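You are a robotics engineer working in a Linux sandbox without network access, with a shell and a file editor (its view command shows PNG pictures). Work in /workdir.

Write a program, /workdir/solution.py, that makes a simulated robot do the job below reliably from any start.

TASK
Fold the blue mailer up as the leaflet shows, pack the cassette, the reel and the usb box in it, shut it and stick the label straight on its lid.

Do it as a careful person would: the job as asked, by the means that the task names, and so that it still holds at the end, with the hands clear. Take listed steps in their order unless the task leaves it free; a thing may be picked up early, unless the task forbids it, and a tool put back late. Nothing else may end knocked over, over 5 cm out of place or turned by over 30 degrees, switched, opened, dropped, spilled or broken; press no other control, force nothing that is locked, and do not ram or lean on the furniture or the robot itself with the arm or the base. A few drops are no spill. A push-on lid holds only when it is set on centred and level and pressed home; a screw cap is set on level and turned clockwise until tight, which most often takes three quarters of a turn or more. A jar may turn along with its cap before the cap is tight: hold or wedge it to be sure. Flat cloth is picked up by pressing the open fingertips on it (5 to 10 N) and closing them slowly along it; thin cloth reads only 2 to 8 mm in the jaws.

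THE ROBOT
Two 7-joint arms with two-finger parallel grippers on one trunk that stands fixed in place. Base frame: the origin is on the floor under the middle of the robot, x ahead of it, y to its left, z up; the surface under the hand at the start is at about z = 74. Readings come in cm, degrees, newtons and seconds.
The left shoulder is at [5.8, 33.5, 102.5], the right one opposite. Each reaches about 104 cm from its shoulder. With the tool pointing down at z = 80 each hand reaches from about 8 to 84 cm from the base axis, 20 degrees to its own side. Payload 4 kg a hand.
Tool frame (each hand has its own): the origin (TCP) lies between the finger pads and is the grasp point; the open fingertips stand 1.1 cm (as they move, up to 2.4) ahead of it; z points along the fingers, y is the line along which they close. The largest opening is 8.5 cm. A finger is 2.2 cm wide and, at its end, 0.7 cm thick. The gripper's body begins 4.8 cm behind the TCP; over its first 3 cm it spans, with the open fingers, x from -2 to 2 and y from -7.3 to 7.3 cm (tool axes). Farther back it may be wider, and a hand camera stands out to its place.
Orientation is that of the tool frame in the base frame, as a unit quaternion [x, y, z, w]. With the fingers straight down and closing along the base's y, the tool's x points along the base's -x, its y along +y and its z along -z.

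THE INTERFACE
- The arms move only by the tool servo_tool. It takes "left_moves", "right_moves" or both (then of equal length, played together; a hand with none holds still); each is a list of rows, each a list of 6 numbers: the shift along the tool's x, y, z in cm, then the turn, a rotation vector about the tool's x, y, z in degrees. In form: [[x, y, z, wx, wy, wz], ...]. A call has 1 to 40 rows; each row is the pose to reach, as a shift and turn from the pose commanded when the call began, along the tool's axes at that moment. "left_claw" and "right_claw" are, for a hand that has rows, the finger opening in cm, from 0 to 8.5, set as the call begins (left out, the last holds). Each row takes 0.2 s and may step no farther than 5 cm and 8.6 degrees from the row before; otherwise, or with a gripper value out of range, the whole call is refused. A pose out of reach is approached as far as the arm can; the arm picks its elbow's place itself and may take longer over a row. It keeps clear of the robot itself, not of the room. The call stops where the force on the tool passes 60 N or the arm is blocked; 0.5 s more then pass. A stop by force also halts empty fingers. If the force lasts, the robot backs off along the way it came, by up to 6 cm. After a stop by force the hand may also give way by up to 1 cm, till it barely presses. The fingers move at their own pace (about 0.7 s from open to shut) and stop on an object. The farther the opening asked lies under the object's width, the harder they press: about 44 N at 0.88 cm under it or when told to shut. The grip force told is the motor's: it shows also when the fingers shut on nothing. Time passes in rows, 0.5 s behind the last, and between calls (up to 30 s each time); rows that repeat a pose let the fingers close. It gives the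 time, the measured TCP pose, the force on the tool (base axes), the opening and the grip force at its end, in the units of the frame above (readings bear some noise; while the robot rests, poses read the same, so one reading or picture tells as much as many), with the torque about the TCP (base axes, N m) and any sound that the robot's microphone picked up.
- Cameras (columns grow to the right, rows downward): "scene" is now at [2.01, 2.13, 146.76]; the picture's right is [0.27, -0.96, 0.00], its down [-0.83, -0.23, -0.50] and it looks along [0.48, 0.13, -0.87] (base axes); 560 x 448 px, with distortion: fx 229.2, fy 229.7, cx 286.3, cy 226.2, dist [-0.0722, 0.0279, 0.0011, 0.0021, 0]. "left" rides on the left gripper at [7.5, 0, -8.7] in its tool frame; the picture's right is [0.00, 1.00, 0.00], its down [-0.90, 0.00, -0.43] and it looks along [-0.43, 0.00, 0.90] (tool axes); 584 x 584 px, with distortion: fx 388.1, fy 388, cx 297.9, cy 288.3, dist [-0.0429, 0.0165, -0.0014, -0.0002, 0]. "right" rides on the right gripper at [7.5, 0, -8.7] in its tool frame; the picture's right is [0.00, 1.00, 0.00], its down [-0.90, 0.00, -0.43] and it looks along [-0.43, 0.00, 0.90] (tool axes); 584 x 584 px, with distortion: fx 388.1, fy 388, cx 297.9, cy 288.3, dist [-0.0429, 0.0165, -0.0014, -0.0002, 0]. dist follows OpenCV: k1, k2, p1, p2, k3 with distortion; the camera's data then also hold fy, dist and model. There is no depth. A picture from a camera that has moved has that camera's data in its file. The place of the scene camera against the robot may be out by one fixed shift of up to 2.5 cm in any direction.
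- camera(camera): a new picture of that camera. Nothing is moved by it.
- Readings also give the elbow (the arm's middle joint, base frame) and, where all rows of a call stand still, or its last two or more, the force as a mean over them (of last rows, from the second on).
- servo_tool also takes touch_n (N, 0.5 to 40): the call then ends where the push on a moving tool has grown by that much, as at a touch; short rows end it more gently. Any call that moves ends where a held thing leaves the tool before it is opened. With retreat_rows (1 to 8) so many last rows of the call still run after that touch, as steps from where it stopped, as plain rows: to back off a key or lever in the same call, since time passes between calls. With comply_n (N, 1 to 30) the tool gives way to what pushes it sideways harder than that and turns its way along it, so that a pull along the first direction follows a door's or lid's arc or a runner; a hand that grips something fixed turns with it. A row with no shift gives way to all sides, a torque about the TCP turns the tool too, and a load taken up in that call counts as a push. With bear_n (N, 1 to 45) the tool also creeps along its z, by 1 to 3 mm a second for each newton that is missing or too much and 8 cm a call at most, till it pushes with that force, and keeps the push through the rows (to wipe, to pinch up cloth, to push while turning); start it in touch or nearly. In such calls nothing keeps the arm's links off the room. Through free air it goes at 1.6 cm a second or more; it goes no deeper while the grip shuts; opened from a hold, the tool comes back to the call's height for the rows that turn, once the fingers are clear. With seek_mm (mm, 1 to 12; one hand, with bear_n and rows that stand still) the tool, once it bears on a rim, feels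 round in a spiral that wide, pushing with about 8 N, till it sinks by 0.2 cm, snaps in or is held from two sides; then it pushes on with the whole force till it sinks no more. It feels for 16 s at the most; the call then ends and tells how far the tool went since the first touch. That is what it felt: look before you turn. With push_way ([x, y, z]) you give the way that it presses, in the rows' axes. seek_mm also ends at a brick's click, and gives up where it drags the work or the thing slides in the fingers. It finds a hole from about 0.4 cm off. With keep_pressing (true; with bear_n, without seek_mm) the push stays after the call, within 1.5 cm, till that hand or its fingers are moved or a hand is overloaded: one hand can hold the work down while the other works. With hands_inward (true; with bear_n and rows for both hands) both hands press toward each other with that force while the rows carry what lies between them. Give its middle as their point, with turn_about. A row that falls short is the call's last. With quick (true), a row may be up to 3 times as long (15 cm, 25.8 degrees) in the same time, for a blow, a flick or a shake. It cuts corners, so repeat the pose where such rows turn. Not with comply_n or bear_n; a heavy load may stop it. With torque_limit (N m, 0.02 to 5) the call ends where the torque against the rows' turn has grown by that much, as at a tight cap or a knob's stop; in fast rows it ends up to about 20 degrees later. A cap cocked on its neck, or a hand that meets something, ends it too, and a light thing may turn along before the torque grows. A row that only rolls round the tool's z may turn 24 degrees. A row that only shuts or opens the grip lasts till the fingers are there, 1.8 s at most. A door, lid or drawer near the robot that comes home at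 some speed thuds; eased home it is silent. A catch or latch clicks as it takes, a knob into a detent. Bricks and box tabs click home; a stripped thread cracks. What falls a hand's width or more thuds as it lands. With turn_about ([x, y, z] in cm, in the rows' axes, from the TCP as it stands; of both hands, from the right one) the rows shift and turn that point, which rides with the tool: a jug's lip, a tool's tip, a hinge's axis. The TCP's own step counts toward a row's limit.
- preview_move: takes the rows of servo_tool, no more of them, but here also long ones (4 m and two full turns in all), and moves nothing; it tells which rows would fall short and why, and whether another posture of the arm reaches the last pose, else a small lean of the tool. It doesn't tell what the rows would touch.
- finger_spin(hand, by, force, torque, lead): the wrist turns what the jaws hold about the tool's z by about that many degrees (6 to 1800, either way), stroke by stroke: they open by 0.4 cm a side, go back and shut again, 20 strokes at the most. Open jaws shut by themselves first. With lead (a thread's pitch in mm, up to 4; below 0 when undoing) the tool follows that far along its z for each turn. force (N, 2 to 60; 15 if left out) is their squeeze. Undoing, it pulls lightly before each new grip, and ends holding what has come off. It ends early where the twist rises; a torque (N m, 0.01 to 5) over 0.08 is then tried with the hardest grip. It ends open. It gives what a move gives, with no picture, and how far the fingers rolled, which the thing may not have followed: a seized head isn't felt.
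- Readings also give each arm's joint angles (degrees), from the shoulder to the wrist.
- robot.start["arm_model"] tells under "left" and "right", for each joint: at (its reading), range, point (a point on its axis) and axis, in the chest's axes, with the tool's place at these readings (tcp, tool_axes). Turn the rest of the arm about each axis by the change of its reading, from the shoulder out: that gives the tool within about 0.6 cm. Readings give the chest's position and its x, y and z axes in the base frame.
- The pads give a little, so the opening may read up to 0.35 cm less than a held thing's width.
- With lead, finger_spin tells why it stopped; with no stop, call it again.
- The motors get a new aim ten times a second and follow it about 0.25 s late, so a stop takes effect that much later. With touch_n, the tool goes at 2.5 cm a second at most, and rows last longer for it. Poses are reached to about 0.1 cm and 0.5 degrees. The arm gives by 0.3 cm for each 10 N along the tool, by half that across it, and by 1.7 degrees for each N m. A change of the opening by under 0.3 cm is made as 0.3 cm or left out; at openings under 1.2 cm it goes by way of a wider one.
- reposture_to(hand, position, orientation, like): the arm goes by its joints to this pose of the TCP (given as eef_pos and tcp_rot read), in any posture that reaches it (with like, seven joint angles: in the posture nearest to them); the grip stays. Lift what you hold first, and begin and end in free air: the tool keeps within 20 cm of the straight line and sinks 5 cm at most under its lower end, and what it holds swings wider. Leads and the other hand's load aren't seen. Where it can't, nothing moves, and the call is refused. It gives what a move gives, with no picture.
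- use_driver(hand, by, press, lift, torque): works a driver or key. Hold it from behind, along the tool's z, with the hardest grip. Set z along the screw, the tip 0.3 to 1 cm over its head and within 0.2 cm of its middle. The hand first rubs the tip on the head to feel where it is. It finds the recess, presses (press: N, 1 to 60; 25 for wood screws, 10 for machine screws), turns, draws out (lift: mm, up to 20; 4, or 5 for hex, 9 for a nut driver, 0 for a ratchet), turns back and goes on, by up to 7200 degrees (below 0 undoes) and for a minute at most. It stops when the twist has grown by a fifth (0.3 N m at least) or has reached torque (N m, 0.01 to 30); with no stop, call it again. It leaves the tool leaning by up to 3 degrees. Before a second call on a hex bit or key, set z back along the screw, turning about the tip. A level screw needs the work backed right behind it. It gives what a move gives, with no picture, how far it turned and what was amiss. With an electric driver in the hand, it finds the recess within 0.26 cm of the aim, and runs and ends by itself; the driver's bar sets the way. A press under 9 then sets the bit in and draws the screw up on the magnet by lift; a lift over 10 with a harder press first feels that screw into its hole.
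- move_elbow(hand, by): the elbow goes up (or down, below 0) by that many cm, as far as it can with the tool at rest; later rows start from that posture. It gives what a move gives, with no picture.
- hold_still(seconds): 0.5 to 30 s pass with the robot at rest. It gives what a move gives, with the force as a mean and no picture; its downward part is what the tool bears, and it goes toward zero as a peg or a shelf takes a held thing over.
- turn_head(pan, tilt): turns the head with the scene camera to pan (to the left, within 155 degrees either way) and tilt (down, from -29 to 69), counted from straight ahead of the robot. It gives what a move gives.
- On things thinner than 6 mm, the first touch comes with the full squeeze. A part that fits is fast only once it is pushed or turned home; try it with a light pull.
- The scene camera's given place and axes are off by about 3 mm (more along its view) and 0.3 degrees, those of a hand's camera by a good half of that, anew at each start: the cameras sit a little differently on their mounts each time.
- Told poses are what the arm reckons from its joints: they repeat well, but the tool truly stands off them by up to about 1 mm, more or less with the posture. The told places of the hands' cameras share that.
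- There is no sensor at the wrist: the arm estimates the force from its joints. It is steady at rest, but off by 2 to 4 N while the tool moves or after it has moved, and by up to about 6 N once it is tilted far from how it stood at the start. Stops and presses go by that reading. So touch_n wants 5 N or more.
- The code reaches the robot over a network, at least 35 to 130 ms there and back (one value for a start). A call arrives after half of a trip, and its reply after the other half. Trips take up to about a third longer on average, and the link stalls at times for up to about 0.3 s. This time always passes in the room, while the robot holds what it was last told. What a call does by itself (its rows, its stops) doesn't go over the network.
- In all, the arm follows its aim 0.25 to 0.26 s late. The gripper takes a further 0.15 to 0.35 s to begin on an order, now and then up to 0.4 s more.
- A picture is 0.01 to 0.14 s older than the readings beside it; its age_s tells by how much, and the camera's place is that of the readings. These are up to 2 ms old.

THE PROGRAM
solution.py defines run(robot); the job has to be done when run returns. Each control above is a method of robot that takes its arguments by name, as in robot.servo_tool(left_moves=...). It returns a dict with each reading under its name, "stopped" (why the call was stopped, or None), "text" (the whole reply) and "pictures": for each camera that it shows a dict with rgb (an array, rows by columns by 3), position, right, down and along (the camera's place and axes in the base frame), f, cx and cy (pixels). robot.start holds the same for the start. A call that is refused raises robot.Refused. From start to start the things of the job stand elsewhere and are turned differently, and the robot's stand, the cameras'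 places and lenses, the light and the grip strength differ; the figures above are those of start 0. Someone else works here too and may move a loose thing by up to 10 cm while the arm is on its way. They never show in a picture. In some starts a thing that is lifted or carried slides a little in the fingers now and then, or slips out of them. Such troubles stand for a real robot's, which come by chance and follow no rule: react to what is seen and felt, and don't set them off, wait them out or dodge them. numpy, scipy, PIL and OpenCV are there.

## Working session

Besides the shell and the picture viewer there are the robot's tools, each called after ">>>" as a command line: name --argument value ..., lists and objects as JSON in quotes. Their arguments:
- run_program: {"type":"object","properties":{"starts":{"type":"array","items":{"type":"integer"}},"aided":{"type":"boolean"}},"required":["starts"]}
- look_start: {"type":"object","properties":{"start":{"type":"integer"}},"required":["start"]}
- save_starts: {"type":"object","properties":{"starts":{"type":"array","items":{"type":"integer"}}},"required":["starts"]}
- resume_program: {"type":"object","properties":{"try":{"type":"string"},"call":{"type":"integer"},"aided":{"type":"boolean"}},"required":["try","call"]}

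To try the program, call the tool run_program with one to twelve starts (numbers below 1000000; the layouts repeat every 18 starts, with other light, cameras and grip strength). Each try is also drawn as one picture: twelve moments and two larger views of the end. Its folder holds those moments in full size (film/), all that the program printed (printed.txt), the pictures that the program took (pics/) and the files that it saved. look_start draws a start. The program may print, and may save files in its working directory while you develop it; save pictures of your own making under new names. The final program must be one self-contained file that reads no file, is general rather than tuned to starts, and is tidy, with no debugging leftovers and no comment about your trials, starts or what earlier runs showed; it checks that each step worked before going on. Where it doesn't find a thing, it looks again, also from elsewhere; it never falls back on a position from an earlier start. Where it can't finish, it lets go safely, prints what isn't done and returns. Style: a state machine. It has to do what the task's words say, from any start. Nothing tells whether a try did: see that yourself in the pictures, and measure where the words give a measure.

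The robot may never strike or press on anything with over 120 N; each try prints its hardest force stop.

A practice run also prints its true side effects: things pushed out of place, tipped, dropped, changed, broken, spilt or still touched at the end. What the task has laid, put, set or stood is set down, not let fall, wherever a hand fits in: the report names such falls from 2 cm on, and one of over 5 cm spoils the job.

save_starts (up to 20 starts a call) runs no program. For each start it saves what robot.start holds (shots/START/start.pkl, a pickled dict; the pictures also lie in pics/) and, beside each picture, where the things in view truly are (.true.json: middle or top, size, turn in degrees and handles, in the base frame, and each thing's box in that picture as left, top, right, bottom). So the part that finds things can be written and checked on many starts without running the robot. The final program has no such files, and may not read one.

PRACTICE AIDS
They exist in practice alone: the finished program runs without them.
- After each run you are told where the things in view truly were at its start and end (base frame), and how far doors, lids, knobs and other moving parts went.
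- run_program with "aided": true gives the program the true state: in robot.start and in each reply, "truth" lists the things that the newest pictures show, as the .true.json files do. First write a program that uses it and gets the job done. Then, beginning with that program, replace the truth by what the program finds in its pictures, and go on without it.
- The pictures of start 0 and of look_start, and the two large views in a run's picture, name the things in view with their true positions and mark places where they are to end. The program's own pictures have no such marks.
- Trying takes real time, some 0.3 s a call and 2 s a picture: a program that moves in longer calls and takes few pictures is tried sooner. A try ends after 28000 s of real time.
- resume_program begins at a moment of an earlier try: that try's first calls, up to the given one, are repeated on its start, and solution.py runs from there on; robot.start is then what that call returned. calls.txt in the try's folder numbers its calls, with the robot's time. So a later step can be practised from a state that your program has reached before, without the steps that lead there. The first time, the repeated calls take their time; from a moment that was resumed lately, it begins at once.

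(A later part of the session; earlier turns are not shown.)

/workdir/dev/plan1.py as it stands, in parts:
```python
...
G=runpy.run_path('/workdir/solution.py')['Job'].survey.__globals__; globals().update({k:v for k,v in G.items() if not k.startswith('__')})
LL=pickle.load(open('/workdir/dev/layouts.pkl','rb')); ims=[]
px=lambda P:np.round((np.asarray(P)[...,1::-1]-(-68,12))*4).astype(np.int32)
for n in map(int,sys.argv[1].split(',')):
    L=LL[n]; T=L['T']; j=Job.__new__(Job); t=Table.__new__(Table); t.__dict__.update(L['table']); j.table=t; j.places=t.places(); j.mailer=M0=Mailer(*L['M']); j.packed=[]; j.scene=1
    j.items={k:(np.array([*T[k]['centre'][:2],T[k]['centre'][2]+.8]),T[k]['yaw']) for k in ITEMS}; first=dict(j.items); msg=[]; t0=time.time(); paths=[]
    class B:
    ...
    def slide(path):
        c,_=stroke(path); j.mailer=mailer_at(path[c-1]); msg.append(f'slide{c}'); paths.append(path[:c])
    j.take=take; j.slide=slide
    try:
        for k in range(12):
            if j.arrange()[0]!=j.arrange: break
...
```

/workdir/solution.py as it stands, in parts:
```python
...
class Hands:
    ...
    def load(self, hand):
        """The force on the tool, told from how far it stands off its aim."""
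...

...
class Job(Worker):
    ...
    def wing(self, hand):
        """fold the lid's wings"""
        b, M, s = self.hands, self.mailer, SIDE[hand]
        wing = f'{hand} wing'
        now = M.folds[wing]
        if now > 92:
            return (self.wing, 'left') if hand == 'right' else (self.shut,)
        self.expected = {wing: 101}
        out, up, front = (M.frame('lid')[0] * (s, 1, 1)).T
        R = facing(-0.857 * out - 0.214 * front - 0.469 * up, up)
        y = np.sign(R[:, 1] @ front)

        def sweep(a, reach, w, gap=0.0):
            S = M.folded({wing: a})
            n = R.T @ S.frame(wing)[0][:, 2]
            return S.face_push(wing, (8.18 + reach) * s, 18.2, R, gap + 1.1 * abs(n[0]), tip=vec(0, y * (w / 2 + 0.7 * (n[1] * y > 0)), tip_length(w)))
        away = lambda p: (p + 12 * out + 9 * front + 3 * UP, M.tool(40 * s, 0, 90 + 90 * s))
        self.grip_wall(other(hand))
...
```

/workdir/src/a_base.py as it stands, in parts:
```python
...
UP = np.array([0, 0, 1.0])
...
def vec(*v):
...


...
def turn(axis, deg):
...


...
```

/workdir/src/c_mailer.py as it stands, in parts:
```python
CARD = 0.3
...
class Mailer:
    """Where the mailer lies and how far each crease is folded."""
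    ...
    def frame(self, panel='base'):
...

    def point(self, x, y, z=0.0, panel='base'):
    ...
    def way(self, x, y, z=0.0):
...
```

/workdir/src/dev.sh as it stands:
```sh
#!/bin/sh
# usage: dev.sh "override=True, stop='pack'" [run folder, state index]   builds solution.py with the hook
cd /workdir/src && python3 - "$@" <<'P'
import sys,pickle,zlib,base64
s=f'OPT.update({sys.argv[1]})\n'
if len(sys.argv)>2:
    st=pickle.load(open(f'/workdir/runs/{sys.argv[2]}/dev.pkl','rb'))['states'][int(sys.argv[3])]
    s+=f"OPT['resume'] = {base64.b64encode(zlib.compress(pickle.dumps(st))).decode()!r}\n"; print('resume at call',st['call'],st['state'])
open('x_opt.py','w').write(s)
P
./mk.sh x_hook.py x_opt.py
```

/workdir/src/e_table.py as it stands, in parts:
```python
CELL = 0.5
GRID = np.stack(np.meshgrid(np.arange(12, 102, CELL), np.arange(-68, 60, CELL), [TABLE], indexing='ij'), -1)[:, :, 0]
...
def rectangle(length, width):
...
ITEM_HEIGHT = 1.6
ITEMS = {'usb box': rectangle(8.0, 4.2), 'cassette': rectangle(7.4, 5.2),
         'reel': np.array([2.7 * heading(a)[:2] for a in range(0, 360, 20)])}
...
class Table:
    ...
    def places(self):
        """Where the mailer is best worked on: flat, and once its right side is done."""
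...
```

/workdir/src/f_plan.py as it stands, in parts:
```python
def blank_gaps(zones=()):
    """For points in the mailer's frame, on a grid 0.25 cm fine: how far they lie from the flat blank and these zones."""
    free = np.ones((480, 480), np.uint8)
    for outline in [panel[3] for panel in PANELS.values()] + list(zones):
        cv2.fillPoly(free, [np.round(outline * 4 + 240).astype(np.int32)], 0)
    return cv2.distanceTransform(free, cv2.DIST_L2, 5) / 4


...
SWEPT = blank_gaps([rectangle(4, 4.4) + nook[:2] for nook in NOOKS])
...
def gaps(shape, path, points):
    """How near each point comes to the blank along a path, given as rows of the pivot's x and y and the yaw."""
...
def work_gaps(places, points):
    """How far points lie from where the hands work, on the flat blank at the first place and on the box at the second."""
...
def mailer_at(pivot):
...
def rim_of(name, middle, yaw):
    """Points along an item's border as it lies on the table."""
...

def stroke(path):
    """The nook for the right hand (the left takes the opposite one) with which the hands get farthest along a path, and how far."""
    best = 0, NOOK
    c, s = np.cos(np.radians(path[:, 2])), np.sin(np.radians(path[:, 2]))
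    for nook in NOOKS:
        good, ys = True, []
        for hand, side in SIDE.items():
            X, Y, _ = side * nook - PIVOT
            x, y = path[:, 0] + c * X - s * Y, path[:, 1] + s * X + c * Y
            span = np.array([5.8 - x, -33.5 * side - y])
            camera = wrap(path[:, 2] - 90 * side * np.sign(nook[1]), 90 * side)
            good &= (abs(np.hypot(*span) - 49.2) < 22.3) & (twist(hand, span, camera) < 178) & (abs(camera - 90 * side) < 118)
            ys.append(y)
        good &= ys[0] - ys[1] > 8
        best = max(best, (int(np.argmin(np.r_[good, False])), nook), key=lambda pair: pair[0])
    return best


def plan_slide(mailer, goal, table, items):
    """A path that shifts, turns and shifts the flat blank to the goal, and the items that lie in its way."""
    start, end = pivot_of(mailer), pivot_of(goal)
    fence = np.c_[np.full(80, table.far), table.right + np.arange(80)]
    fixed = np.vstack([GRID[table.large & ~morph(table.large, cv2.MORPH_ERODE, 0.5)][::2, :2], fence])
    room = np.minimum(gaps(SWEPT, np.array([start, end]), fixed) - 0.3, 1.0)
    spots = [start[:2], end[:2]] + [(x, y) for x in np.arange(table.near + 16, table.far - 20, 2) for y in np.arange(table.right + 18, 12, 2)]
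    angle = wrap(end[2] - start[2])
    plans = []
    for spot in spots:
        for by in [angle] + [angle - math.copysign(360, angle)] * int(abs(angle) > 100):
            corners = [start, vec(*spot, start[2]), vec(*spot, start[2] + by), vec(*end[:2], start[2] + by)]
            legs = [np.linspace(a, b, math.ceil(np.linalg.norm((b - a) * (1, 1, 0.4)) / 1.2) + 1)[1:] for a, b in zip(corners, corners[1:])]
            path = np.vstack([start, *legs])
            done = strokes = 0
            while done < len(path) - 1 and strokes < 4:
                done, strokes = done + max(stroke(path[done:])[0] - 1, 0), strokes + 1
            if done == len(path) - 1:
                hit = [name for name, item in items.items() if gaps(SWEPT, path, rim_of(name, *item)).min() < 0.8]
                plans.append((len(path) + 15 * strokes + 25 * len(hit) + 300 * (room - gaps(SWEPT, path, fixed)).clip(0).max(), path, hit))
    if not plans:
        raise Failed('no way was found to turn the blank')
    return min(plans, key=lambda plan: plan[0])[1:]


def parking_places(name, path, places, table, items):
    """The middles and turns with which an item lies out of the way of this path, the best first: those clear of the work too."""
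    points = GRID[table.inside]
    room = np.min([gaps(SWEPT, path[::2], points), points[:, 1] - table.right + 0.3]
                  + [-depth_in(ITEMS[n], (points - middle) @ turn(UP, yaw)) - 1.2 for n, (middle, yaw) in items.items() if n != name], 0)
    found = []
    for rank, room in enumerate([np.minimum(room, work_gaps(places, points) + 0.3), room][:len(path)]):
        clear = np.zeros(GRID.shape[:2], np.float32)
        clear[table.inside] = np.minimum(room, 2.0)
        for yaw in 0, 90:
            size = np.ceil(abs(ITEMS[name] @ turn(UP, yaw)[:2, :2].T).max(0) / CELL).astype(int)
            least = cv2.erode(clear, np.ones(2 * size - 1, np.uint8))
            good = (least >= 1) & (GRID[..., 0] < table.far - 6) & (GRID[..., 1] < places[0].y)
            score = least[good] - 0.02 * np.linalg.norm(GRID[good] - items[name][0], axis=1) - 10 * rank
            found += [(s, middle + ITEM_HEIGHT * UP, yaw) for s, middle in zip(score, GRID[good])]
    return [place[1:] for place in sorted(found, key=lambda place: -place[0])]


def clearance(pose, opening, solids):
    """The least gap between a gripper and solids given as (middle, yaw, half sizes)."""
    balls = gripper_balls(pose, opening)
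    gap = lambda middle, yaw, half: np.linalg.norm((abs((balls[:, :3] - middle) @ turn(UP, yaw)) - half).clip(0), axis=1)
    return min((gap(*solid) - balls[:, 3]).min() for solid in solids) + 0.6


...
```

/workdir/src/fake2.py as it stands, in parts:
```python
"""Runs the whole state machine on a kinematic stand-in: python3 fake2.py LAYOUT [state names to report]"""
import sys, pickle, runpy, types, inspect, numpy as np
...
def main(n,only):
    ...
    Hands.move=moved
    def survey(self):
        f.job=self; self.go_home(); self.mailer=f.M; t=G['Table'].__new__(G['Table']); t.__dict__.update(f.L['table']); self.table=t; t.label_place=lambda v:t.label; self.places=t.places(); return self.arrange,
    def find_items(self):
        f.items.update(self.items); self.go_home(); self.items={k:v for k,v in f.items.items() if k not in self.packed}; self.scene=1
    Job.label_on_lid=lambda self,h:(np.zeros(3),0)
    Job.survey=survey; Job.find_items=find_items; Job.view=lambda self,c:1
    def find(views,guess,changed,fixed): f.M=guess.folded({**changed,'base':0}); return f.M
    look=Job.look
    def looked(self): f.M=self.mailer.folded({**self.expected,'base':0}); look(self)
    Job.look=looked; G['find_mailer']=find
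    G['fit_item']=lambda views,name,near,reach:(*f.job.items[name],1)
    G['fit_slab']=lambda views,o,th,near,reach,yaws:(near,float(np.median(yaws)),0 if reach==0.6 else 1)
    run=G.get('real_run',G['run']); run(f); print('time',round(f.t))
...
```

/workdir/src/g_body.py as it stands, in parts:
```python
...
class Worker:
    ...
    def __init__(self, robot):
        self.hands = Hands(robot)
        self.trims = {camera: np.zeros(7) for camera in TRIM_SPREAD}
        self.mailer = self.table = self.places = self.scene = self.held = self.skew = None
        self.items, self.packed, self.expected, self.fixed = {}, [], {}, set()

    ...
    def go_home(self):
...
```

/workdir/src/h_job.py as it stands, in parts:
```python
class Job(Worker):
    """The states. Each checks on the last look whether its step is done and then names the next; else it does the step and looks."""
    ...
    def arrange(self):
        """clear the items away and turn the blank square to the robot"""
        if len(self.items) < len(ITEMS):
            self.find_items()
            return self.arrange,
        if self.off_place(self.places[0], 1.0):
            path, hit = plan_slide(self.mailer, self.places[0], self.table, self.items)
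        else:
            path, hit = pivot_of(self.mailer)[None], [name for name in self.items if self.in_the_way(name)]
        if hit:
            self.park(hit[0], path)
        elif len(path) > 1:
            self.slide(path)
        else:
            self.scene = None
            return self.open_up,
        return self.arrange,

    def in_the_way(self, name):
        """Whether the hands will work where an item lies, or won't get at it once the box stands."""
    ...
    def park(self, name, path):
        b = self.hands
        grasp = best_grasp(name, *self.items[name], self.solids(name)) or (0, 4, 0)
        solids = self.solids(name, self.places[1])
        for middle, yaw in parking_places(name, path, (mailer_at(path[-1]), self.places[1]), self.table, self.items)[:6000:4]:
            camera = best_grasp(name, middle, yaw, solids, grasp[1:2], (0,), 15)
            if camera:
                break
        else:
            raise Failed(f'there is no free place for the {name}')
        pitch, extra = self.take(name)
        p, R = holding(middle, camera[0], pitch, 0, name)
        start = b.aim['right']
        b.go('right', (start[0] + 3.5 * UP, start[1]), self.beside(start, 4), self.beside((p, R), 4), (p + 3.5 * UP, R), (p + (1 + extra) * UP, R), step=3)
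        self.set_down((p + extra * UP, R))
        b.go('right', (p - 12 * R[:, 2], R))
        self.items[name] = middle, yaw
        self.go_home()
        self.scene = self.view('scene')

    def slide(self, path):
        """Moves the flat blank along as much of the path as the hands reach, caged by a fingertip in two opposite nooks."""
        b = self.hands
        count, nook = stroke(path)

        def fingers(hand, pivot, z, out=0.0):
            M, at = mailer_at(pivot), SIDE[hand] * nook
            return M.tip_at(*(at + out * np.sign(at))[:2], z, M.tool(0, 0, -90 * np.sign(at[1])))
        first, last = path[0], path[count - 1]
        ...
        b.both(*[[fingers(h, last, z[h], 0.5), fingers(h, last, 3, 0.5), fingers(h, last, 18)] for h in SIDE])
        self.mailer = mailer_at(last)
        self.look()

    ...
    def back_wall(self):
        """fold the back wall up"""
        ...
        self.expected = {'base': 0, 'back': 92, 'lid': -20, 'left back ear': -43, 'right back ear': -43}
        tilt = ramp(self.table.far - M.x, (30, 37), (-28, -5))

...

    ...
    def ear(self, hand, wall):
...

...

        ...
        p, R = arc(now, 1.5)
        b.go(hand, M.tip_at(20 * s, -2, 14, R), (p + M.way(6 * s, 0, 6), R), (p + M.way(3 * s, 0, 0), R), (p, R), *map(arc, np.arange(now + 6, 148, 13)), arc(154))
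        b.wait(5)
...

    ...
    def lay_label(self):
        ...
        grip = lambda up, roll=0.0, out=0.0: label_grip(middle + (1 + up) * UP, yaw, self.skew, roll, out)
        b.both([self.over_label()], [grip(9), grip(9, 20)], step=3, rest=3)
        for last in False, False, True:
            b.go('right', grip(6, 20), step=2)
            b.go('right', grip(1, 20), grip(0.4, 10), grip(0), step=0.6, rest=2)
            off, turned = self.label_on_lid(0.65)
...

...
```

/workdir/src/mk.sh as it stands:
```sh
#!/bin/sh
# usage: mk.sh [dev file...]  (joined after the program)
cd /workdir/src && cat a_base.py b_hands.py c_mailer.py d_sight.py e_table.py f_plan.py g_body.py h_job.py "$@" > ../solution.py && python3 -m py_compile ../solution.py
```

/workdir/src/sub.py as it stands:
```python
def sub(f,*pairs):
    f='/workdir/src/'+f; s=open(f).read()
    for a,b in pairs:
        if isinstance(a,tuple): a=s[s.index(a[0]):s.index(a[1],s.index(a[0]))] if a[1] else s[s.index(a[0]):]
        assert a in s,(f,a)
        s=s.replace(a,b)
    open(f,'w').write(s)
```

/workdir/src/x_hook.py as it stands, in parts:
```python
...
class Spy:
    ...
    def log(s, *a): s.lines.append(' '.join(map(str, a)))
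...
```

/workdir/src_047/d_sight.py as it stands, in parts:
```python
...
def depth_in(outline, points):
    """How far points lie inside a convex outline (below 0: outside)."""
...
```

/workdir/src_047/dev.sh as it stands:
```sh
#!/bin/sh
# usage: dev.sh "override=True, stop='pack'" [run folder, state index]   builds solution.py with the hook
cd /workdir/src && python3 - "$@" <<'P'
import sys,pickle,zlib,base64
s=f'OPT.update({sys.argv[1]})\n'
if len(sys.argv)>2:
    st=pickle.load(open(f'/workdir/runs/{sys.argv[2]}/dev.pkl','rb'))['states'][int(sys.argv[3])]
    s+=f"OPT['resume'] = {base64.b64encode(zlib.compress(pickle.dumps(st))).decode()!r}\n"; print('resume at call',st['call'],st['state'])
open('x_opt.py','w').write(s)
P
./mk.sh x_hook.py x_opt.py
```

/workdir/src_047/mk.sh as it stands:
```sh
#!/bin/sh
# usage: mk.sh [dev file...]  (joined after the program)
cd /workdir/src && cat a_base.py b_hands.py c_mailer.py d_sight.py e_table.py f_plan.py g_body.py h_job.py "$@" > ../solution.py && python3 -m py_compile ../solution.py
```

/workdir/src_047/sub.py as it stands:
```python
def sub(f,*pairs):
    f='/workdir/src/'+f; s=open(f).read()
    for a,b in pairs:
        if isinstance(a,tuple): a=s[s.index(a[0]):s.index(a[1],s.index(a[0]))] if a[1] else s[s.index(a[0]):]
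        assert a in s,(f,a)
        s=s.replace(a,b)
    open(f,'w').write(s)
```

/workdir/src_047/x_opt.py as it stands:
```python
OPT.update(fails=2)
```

View /workdir/pics/s.png

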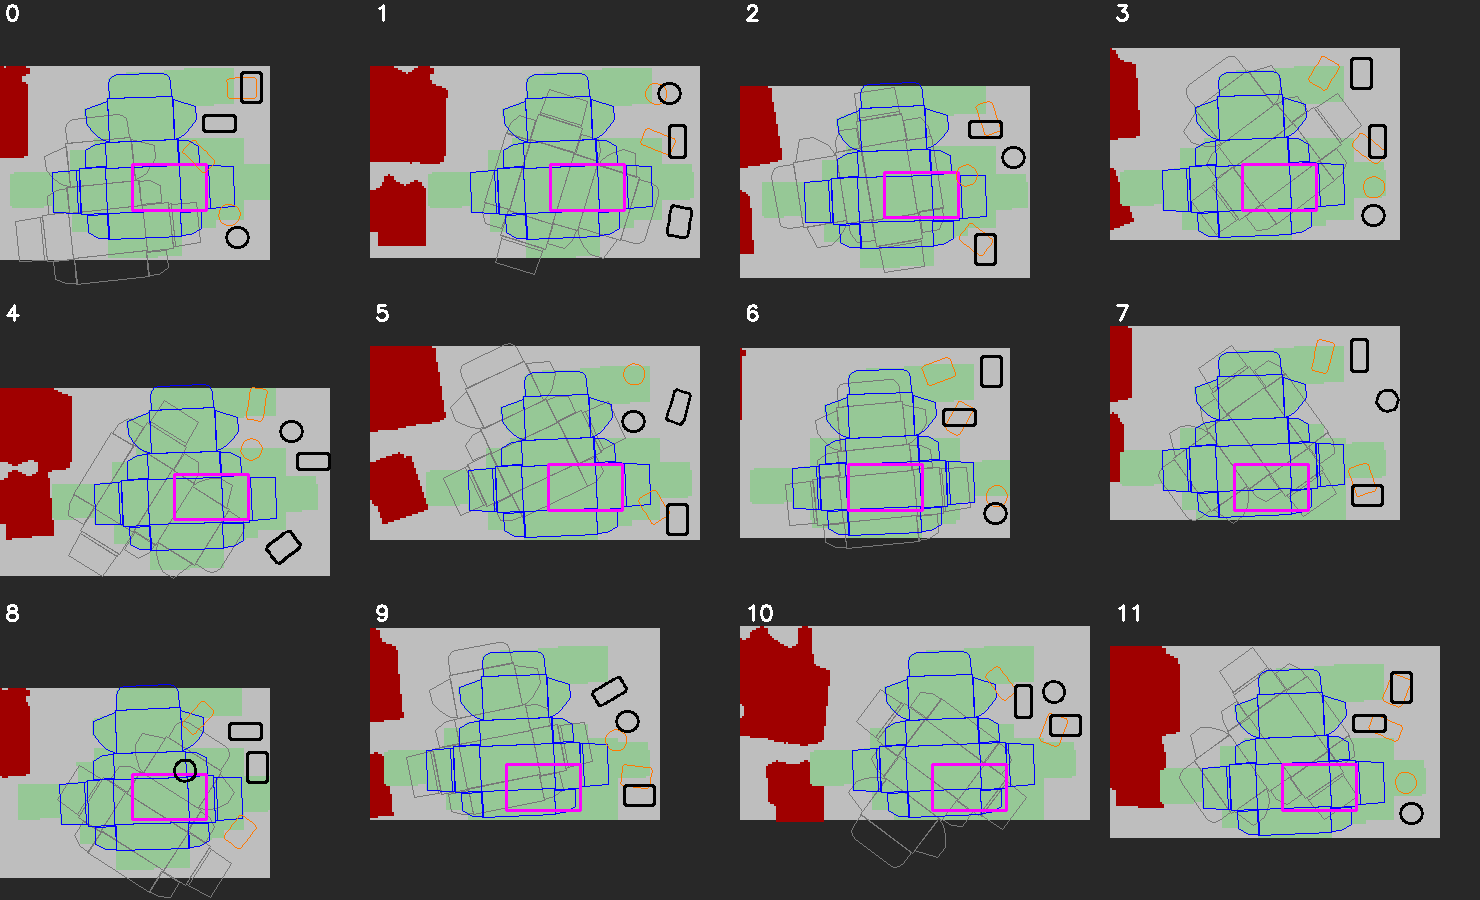

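```bash
cd /workdir/src; python3 - <<'P'
from sub import sub
sub('f_plan.py',("how far they lie from the flat blank and these zones.","how far they lie outside the flat blank and these zones."),
("    return cv2.distanceTransform(free, cv2.DIST_L2, 5) / 4","    return (cv2.distanceTransform(free, cv2.DIST_L2, 5) - cv2.distanceTransform(1 - free, cv2.DIST_L2, 5)) / 4"),
("def stroke(path)",'''def rides(mailer, middle):
    """Whether an item lies on the middle of the flat blank, where it goes along with it."""
    R, t = mailer.frame()
    return depth_in(rectangle(10, 32) + (0, 8), (middle - t) @ R) > 0


def stroke(path)'''),
("if gaps(SWEPT, path, rim_of(name, *item)).min() < 0.8]","if gaps(SWEPT, path, rim_of(name, *item)).min() < 0.8 and not rides(mailer, item[0])]"),
(("def parking_places","def clearance"),'''def parking_places(name, path, places, table, items):
    """The middles and turns with which an item lies out of the way of this path, the best first: those clear of the work too."""
    points, blank = GRID[table.inside], mailer_at(path[0])
    room = np.min([gaps(SWEPT, path[::2], points), points[:, 1] - table.right + 0.3]
                  + [-depth_in(ITEMS[n], (points - middle) @ turn(UP, yaw)) - 1.2 for n, (middle, yaw) in items.items() if n != name], 0)
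    both, found = np.zeros((*GRID.shape[:2], 2), np.float32), []
    both[table.inside] = np.c_[room, work_gaps(places, points) + 0.3].clip(max=2)
    for yaw in 0, 90:
        size = np.ceil(abs(ITEMS[name] @ turn(UP, yaw)[:2, :2].T).max(0) / CELL).astype(int)
        free, work = np.moveaxis(cv2.erode(both, np.ones(2 * size - 1, np.uint8)), -1, 0)
        good = (free >= 1) & (GRID[..., 0] < table.far - 6) & (GRID[..., 1] < places[0].y)
        score = np.minimum(free, work) - 0.02 * np.linalg.norm(GRID - items[name][0], axis=2)
        found += [(s, middle + ITEM_HEIGHT * UP, yaw) for s, middle in zip(score[good], GRID[good])]
    found = [place[1:] for place in sorted(found, key=lambda place: -place[0])[:6000:3]]
    aboard = [blank.point(0, y, ITEM_HEIGHT + CARD) for y in (0, 10, 20)] if len(path) > 1 else []
    return found + [(p, yaw) for p in aboard for yaw in (0, 90) if all(np.linalg.norm(p - middle) > 9 for middle, _ in items.values())]


'''))
sub('h_job.py',("self.table, self.items)[:6000:4]:","self.table, self.items):"),
("[name for name in self.items if self.in_the_way(name)]","[name for name in self.items if name not in self.parked and self.in_the_way(name)]"),
("        self.items[name] = middle, yaw\n        self.go_home()","        self.items[name] = middle, yaw\n        self.parked = self.parked | {name} if len(path) == 1 else set()\n        self.go_home()"),
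("        self.mailer = mailer_at(last)\n","        self.items = {name: item for name, item in self.items.items() if not rides(self.mailer, item[0])}\n        self.mailer = mailer_at(last)\n"))
sub('g_body.py',("self.items, self.packed, self.expected, self.fixed = {}, [], {}, set()","self.items, self.parked, self.packed = {}, set(), []\n        self.expected, self.fixed = {}, set()"))
s=open('../dev/plan1.py').read()
s=s.replace("j.packed=[];","j.packed=[]; j.parked=set();").replace("j.mailer=mailer_at(path[c-1]);","old=j.mailer; j.mailer=mailer_at(path[c-1]); j.mailer=Mailer(*(vec(j.mailer.x,j.mailer.y,j.mailer.yaw)+NOISE*np.random.randn(3)*(1,1,3))); j.items={k:((j.mailer.point(*((m-old.point(0,0))@old.frame()[0])),y+j.mailer.yaw-old.yaw) if rides(old,m) else (m,y)) for k,(m,y) in j.items.items()};")
s=s.replace("LL=pickle","NOISE=float(sys.argv[2]) if sys.argv[2:] else 0; LL=pickle").replace("for k in ITEMS}; first","for k in ITEMS}; j.items={k:(m+NOISE*6*np.random.randn(3)*(1,1,0),y) for k,(m,y) in j.items.items()}; j.items={k:(np.clip(m,(t.near+4,t.right+4,0),(t.far-6,99,99)),y) for k,(m,y) in j.items.items()}; first").replace("range(12):","range(16):")
open('../dev/plan1.py','w').write(s)
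P
./mk.sh; cd ..; python3 dev/plan1.py 0,1,2,3,4,5,6,7,8,9,10,11;  python3 dev/plan1.py 0,0,0,0,8,8,8,8,8,8,6,6,6,2,2,9,9,3,3,7,7,4,4,10,10,1,5,11 0.35 | grep "FAIL\|NONE"
```

```text
0 usb[44,4,0] ree[150,4,0] slide15 cas[91,4,7] P90,4,0 P180,4,0 P150,4,0 1s
1 slide13 slide35 usb[68,4,0] ree[150,4,0] P0,4,0 P-10,4,0 P150,4,0 1s
2 cas[52,4,0] ree[150,4,0] slide41 usb[198,4,-7] P90,4,0 P0,4,0 P150,4,0 1s
3 usb[52,4,0] slide18 cas[150,4,0] ree[150,4,0] P90,4,0 P180,4,0 P150,4,0 1s
4 ree[150,4,0] slide20 slide33 usb[171,4,0] P90,4,0 P-53,4,0 P90,4,0 2s
5 cas[32,4,0] slide18 ree[150,4,0] P164,4,0 P0,4,0 P90,4,0 1s
6 slide6 usb[152,4,0] cas[110,4,7] ree[150,4,0] P90,4,0 P180,4,0 P150,4,0 0s
7 slide15 slide35 usb[167,11,0] cas[18,4,0] P180,11,0 P90,4,0 P150,4,0 1s
8 usb[138,4,0] cas[143,4,0] slide21 ree[150,4,0] cas[180,4,0] P90,4,0 P0,4,0 P120,4,0 1s
9 ree[150,4,0] slide10 cas[83,4,0] P121,4,0 P90,4,0 P120,4,0 1s
10 usb[36,4,0] slide14 slide33 slide34 slide4 cas[160,4,0] P90,4,0 P90,4,0 P150,4,0 2s
11 slide18 slide37 usb[66,4,0] cas[158,4,0] ree[150,4,0] P90,4,0 P0,4,0 P150,4,0 1s
```

```bash
cd /workdir/src; python3 - <<'P'
from sub import sub
sub('fake2.py',("    look=Job.look\n","""    slide=Job.slide
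    def slid(self,path):
        old=self.mailer; f.items.update(self.items); slide(self,path); M=self.mailer
        f.items={k:((M.point(*((m-old.point(0,0))@old.frame()[0])),y+M.yaw-old.yaw) if G['rides'](old,m) else (m,y)) for k,(m,y) in f.items.items()}
    Job.slide=slid
    look=Job.look
"""))
P
./mk.sh; cd /tmp; export OMP_NUM_THREADS=1; (ENV=1 python3 /workdir/src/fake2.py 0,2,4,8,10,11 > /tmp/fa.txt 2>&1 &  ENV=1 python3 /workdir/src/fake2.py 1,3,5,6,7,9 > /tmp/fb.txt 2>&1; wait); cat /tmp/fa.txt /tmp/fb.txt | grep -v "^time\|/ 0.[34]$\|FEEDER/tip" | cut -c1-130 | head -70
```

```text
LAYOUT 0
114 back_wall:1267: r:FENCE/cam 0.3
125 back_wall:1273: r:FENCE/cam 0.4
550 wing:1517: l:LEAFLET/body -0.0[-16.7,13.2,11.3]
LAYOUT 2
119 back_wall:1267: r:FENCE/cam -0.2[12.3,24.5,0.9]
559 wing:1517: l:LEAFLET/wrist 0.4
LAYOUT 4
113 back_wall:1267: r:FENCE/cam -0.2[12.3,24.5,0.9]
316 roll_side:1418: r:joint/4 0.4
326 roll_side:1433: r:joint/4 0.3
558 wing:1517: l:LEAFLET/body -0.7[-16.7,13.2,11.3]
LAYOUT 8
137 back_wall:1267: r:FENCE/cam -0.2[12.3,24.5,0.9]
503 pack:1461: r:joint/4 0.2
577 wing:1517: l:LEAFLET/body -1.5[-16.7,13.2,11.3], l:LEAFLET/wrist -1.4[-13.2,13.2,10.3]
LAYOUT 10
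242 ear:1324: l:LEAFLET/box -0.1[-15.9,11.0,6.7]
LAYOUT 11
161 back_wall:1278: r:far/ 0.4, r:joint/6 0.3
LAYOUT 1
111 back_wall:1267: r:FENCE/cam 0.3
121 back_wall:1273: r:FENCE/cam 0.4
141 back_wall:1278: r:joint/6 0.3
204 ear:1324: l:LEAFLET/box -0.1[-15.9,11.0,6.7]
327 roll_side:1434: r:joint/4 0.4
558 wing:1517: l:LEAFLET/body -1.1[-16.7,13.2,11.3], l:LEAFLET/wrist -0.6[-13.2,13.2,10.3]
LAYOUT 3
56 park>go_home:1199: r:far/ 0.2
634 lay_label:1619: r:joint/2 0.2
LAYOUT 5
126 back_wall:1278: r:far/ 0.4, r:joint/6 0.3
624 lay_label:1618: r:joint/7 0.2[5.6,-3.4,13.7]
628 lay_label:1619: r:UNREACHED/ -0.0[5.6,-3.4,8.7], r:joint/2 0.0[5.6,-3.4,10.9], r:joint/7 0.0[5.6,-3.4,12.0]
LAYOUT 6
623 lay_label:1619: r:joint/2 0.4
LAYOUT 7
LAYOUT 9
122 back_wall:1278: r:far/ 0.2
```

```bash
cd /workdir; python3 - <<'P'
import pickle,runpy,numpy as np
G=runpy.run_path('/workdir/solution.py')
LL=pickle.load(open('dev/layouts.pkl','rb'))
for n in range(12):
    L=LL[n]; t=G['Table'].__new__(G['Table']); t.__dict__.update(L['table']); P=t.places(); lf=L['T'].get('leaflet'); fd=L['T']['label feeder']
    print(n,t.near,t.far,[(round(m.x,1),m.y) for m in P],lf and (lf['centre'],lf['yaw'],lf['size']),fd['centre'][:2],fd['yaw'])
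P
```

```text
0 28.0 79.2 [(47, -1.0), (47.5, np.float64(-7.5))] ([64.3, 48.5, 87.3], -91.0, [42.0, 19.3, 26.5]) [45.0, 43.8] -111.0
1 28.5 79.2 [(47, np.float64(-13.0)), (47.5, np.float64(-19.5))] ([63.1, 36.7, 87.3], -92.0, [42.0, 19.3, 26.5]) [41.0, 26.7] -89.0
2 23.5 74.2 [(np.float64(44.6), np.float64(-4.0)), (np.float64(45.6), np.float64(-10.5))] ([59.5, 46.1, 87.3], -80.0, [42.0, 19.3, 26.5]) [38.7, 37.9] -86.0
3 33.0 83.7 [(np.float64(47.5), -1.0), (47.5, np.float64(-7.5))] ([67.4, 48.4, 87.3], -86.0, [42.0, 19.3, 26.5]) [44.6, 37.4] -69.0
4 24.0 73.7 [(np.float64(44.1), np.float64(-11.5)), (np.float64(45.1), np.float64(-18.0))] ([61.4, 37.8, 87.3], -92.0, [42.0, 19.3, 26.5]) [43.1, 28.0] -85.0
5 33.0 84.2 [(np.float64(47.5), np.float64(-12.5)), (47.5, np.float64(-19.0))] ([70.0, 37.6, 87.3], -82.0, [42.0, 19.3, 26.5]) [48.2, 28.6] -71.0
6 33.5 83.7 [(np.float64(48.0), -1.0), (47.5, np.float64(-1.5))] None [53.6, 44.1] -73.0
7 38.0 89.2 [(np.float64(52.5), -1.0), (47.5, np.float64(-5.5))] None [57.1, 37.5] -90.0
8 23.5 73.7 [(np.float64(44.1), -2.9333333333333322), (np.float64(45.1), np.float64(-7.5))] ([58.9, 48.3, 87.3], -88.0, [42.0, 19.3, 26.5]) [32.9, 45.2] -103.0
9 38.0 88.7 [(np.float64(52.5), np.float64(-2.0)), (47.5, np.float64(-8.5))] ([71.4, 48.1, 87.3], -84.0, [42.0, 19.3, 26.5]) [48.1, 36.1] -83.0
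10 38.0 89.2 [(np.float64(52.5), np.float64(-16.0)), (47.5, np.float64(-22.5))] ([69.6, 34.0, 87.3], -97.0, [42.0, 19.3, 26.5]) [47.2, 19.9] -90.0
11 33.5 84.2 [(np.float64(48.0), np.float64(-11.0)), (47.5, np.float64(-17.5))] ([70.2, 38.5, 87.3], -90.0, [42.0, 19.3, 26.5]) [50.8, 27.1] -93.0
```

```bash
cd /workdir/src; for v in "0.857 * out - 0.214 * front - 0.469 * up" "0.8 * out - 0.3 * front - 0.52 * up" "0.8 * out - 0.22 * front - 0.56 * up"; do ./mk.sh; python3 - "$v" <<'P'
import sys
s=open('/workdir/solution.py').read().replace("0.857 * out - 0.214 * front - 0.469 * up",sys.argv[1]); open('/workdir/solution.py','w').write(s)
P
echo "== $v"; (cd /tmp; python3 /workdir/src/fake2.py 8 wing | grep wing: | cut -c1-170); done; ./mk.sh
```

```text
== 0.857 * out - 0.214 * front - 0.469 * up
553 wing:1521: r:right wing/link+ 0.4
554 wing:1521: r:lid/link+ 0.2, r:right wing/link+ 0.2[5.6,6.4,12.7]
561 wing:1524: r:right wing/link+ 0.4
577 wing:1517: l:LEAFLET/body -1.5[-16.7,13.2,11.3], l:LEAFLET/wrist -1.4[-13.2,13.2,10.3]
581 wing:1521: l:left wing/link- 0.4
582 wing:1521: l:left wing/link- 0.2[-5.6,6.4,12.7], l:lid/link- 0.2
589 wing:1524: l:left wing/link- 0.4
== 0.8 * out - 0.3 * front - 0.52 * up
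554 wing:1521: r:lid/link+ 0.3, r:right wing/link+ 0.3
577 wing:1517: l:LEAFLET/body 0.2
582 wing:1521: l:left wing/link- 0.3, l:lid/link- 0.3
== 0.8 * out - 0.22 * front - 0.56 * up
553 wing:1521: r:lid/link+ 0.3, r:right wing/link+ 0.2[6.2,6.0,12.8]
554 wing:1521: r:lid/link+ -0.1[5.6,6.3,12.7], r:right wing/link+ -0.1[5.6,6.3,12.7]
561 wing:1524: r:lid/link+ 0.3, r:right wing/link+ 0.2[6.2,6.0,12.8]
577 wing:1517: l:LEAFLET/body -1.0[-16.9,13.2,11.2], l:LEAFLET/wrist -0.5[-13.4,13.2,10.2]
581 wing:1521: l:left wing/link- 0.2[-6.2,6.0,12.8], l:lid/link- 0.3
582 wing:1521: l:left wing/link- -0.1[-5.6,6.3,12.7], l:lid/link- -0.1[-5.6,6.3,12.7]
589 wing:1524: l:left wing/link- 0.2[-6.2,6.0,12.8], l:lid/link- 0.3
```

```bash
cd /workdir/src; python3 - <<'P'
from sub import sub
sub('h_job.py',("0.857 * out - 0.214 * front - 0.469 * up","0.8 * out - 0.3 * front - 0.52 * up"),("(30, 37), (-28, -5)","(30, 37), (-33, -5)"),
("(p + M.way(6 * s, 0, 6), R), (p + M.way(3 * s, 0, 0), R), (p, R)","(p + M.way(5 * s, 0, 6), R), (p + M.way(2.2 * s, 0, 0.5), R), (p, R)"))
s=open('h_job.py').read().replace("grip(9, 20)","grip(9, 14)").replace("grip(6, 20)","grip(6, 14)").replace("grip(1, 20)","grip(1, 14)").replace("grip(0.4, 10)","grip(0.4, 7)"); open('h_job.py','w').write(s)
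P
./mk.sh; cd /tmp; export OMP_NUM_THREADS=1; (ENV=1 python3 /workdir/src/fake2.py 2,8,10,11 lay_label back_wall ear rub_label > /tmp/fa.txt 2>&1 &  ENV=1 python3 /workdir/src/fake2.py 1,3,5,6 lay_label back_wall ear rub_label > /tmp/fb.txt 2>&1; wait); cat /tmp/fa.txt /tmp/fb.txt | grep -v "^time\|/ 0.[34]$\|FEEDER/tip" | cut -c1-130 | head -70;  python3 /workdir/src/fake2.py 2 back_wall ear | cut -c1-150
```

```text
LAYOUT 2
LAYOUT 8
LAYOUT 10
242 ear:1324: l:LEAFLET/box 0.4
LAYOUT 11
161 back_wall:1278: r:far/ 0.4, r:joint/6 0.3
LAYOUT 1
141 back_wall:1278: r:joint/6 0.3
LAYOUT 3
LAYOUT 5
126 back_wall:1278: r:far/ 0.4, r:joint/6 0.3
628 lay_label:1619: r:joint/7 0.0[5.6,-3.4,8.7]
LAYOUT 6
LAYOUT 2
130 back_wall:1273: l:lid/box -0.1[-3.5,-2.8,0.2], l:lid/link- 0.2, l:tuck/body -0.1[-3.5,-2.8,0.2], l:tuck/box -0.1[-3.5,-2.8,0.2], r:lid/link- 0.3, 
134 back_wall:1275: l:lid/link+ -0.1[-3.5,-2.8,0.2], l:lid/link- -0.1[-3.5,-2.8,0.2]
149 back_wall:1278: l:lid/box -0.1[-3.5,-2.8,0.2], l:lid/link- 0.2, l:tuck/box -0.1[-3.5,-2.8,0.2], r:lid/link- 0.3, r:right wing/link+ 0.3, r:right w
191 ear:1324: h:link-/cam 0.4, l:left front ear/link- 0.2[-6.3,-2.8,2.5]
212 ear:1324: l:left front ear/link+ 0.0[-7.2,1.6,2.3], l:left front ear/link- 0.1[-7.9,1.1,2.2]
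220 ear:1326: l:left front ear/link+ 0.1[-7.5,1.3,2.3], l:left front ear/link- 0.2
234 ear:1324: h:cam/link+ 0.4, r:right front ear/link+ 0.2[6.3,-2.8,2.5]
256 ear:1324: r:right front ear/link+ 0.1[7.9,1.1,2.2], r:right front ear/link- 0.0[7.2,1.6,2.3]
264 ear:1326: r:right front ear/link+ 0.2, r:right front ear/link- 0.1[7.5,1.3,2.3]
time 700
```

```bash
cd /workdir/src; ./dev.sh "fails=3"; cat > ../dev/sum.py <<'P'
"""python3 dev/sum.py 048 : one block per start"""
import sys,glob,re,os,pickle
for d in sorted(glob.glob(f'/workdir/runs/{sys.argv[1]}*')):
    if not os.path.exists(d+'/log.txt'): print(d,'no log'); continue
    L=open(d+'/log.txt').read().split('\n'); seq=[]; notes=[]
    for l in L:
        if l.startswith('STATE'):
            w=l.split(); nm=' '.join(w[2:-4]); t=w[-1]
            if seq and seq[-1][0]==nm: seq[-1][1]+=1
            else: seq.append([nm,1,w[1]])
        elif l.startswith('FAILED') or 'Error' in l: notes.append(f'#{w[1]} '+l[:170])
        elif l.endswith('BAD'): notes.append(f'#{w[1]} {nm} '+l[:9]+l[l.index('cpu'):][:130])
        elif l.startswith('ITEMS') and (len(l.split(':'))<4 and 'pack' not in nm or any(abs(float(x))>0.7 for m in re.findall(r'off ([-\d.]+),([-\d.]+)',l) for x in m)): notes.append(f'#{w[1]} '+l[:170])
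    n=int(d.split('start')[1])
    print(os.path.basename(d),f'L{n%18} t={t} last={seq[-1][0]}#{w[1]} |',' '.join(f'{a}#{i}x{k}' for a,k,i in seq if k>2))
    for x in notes[:8]: print('    ',x)
P
```

```text
(no output)
```

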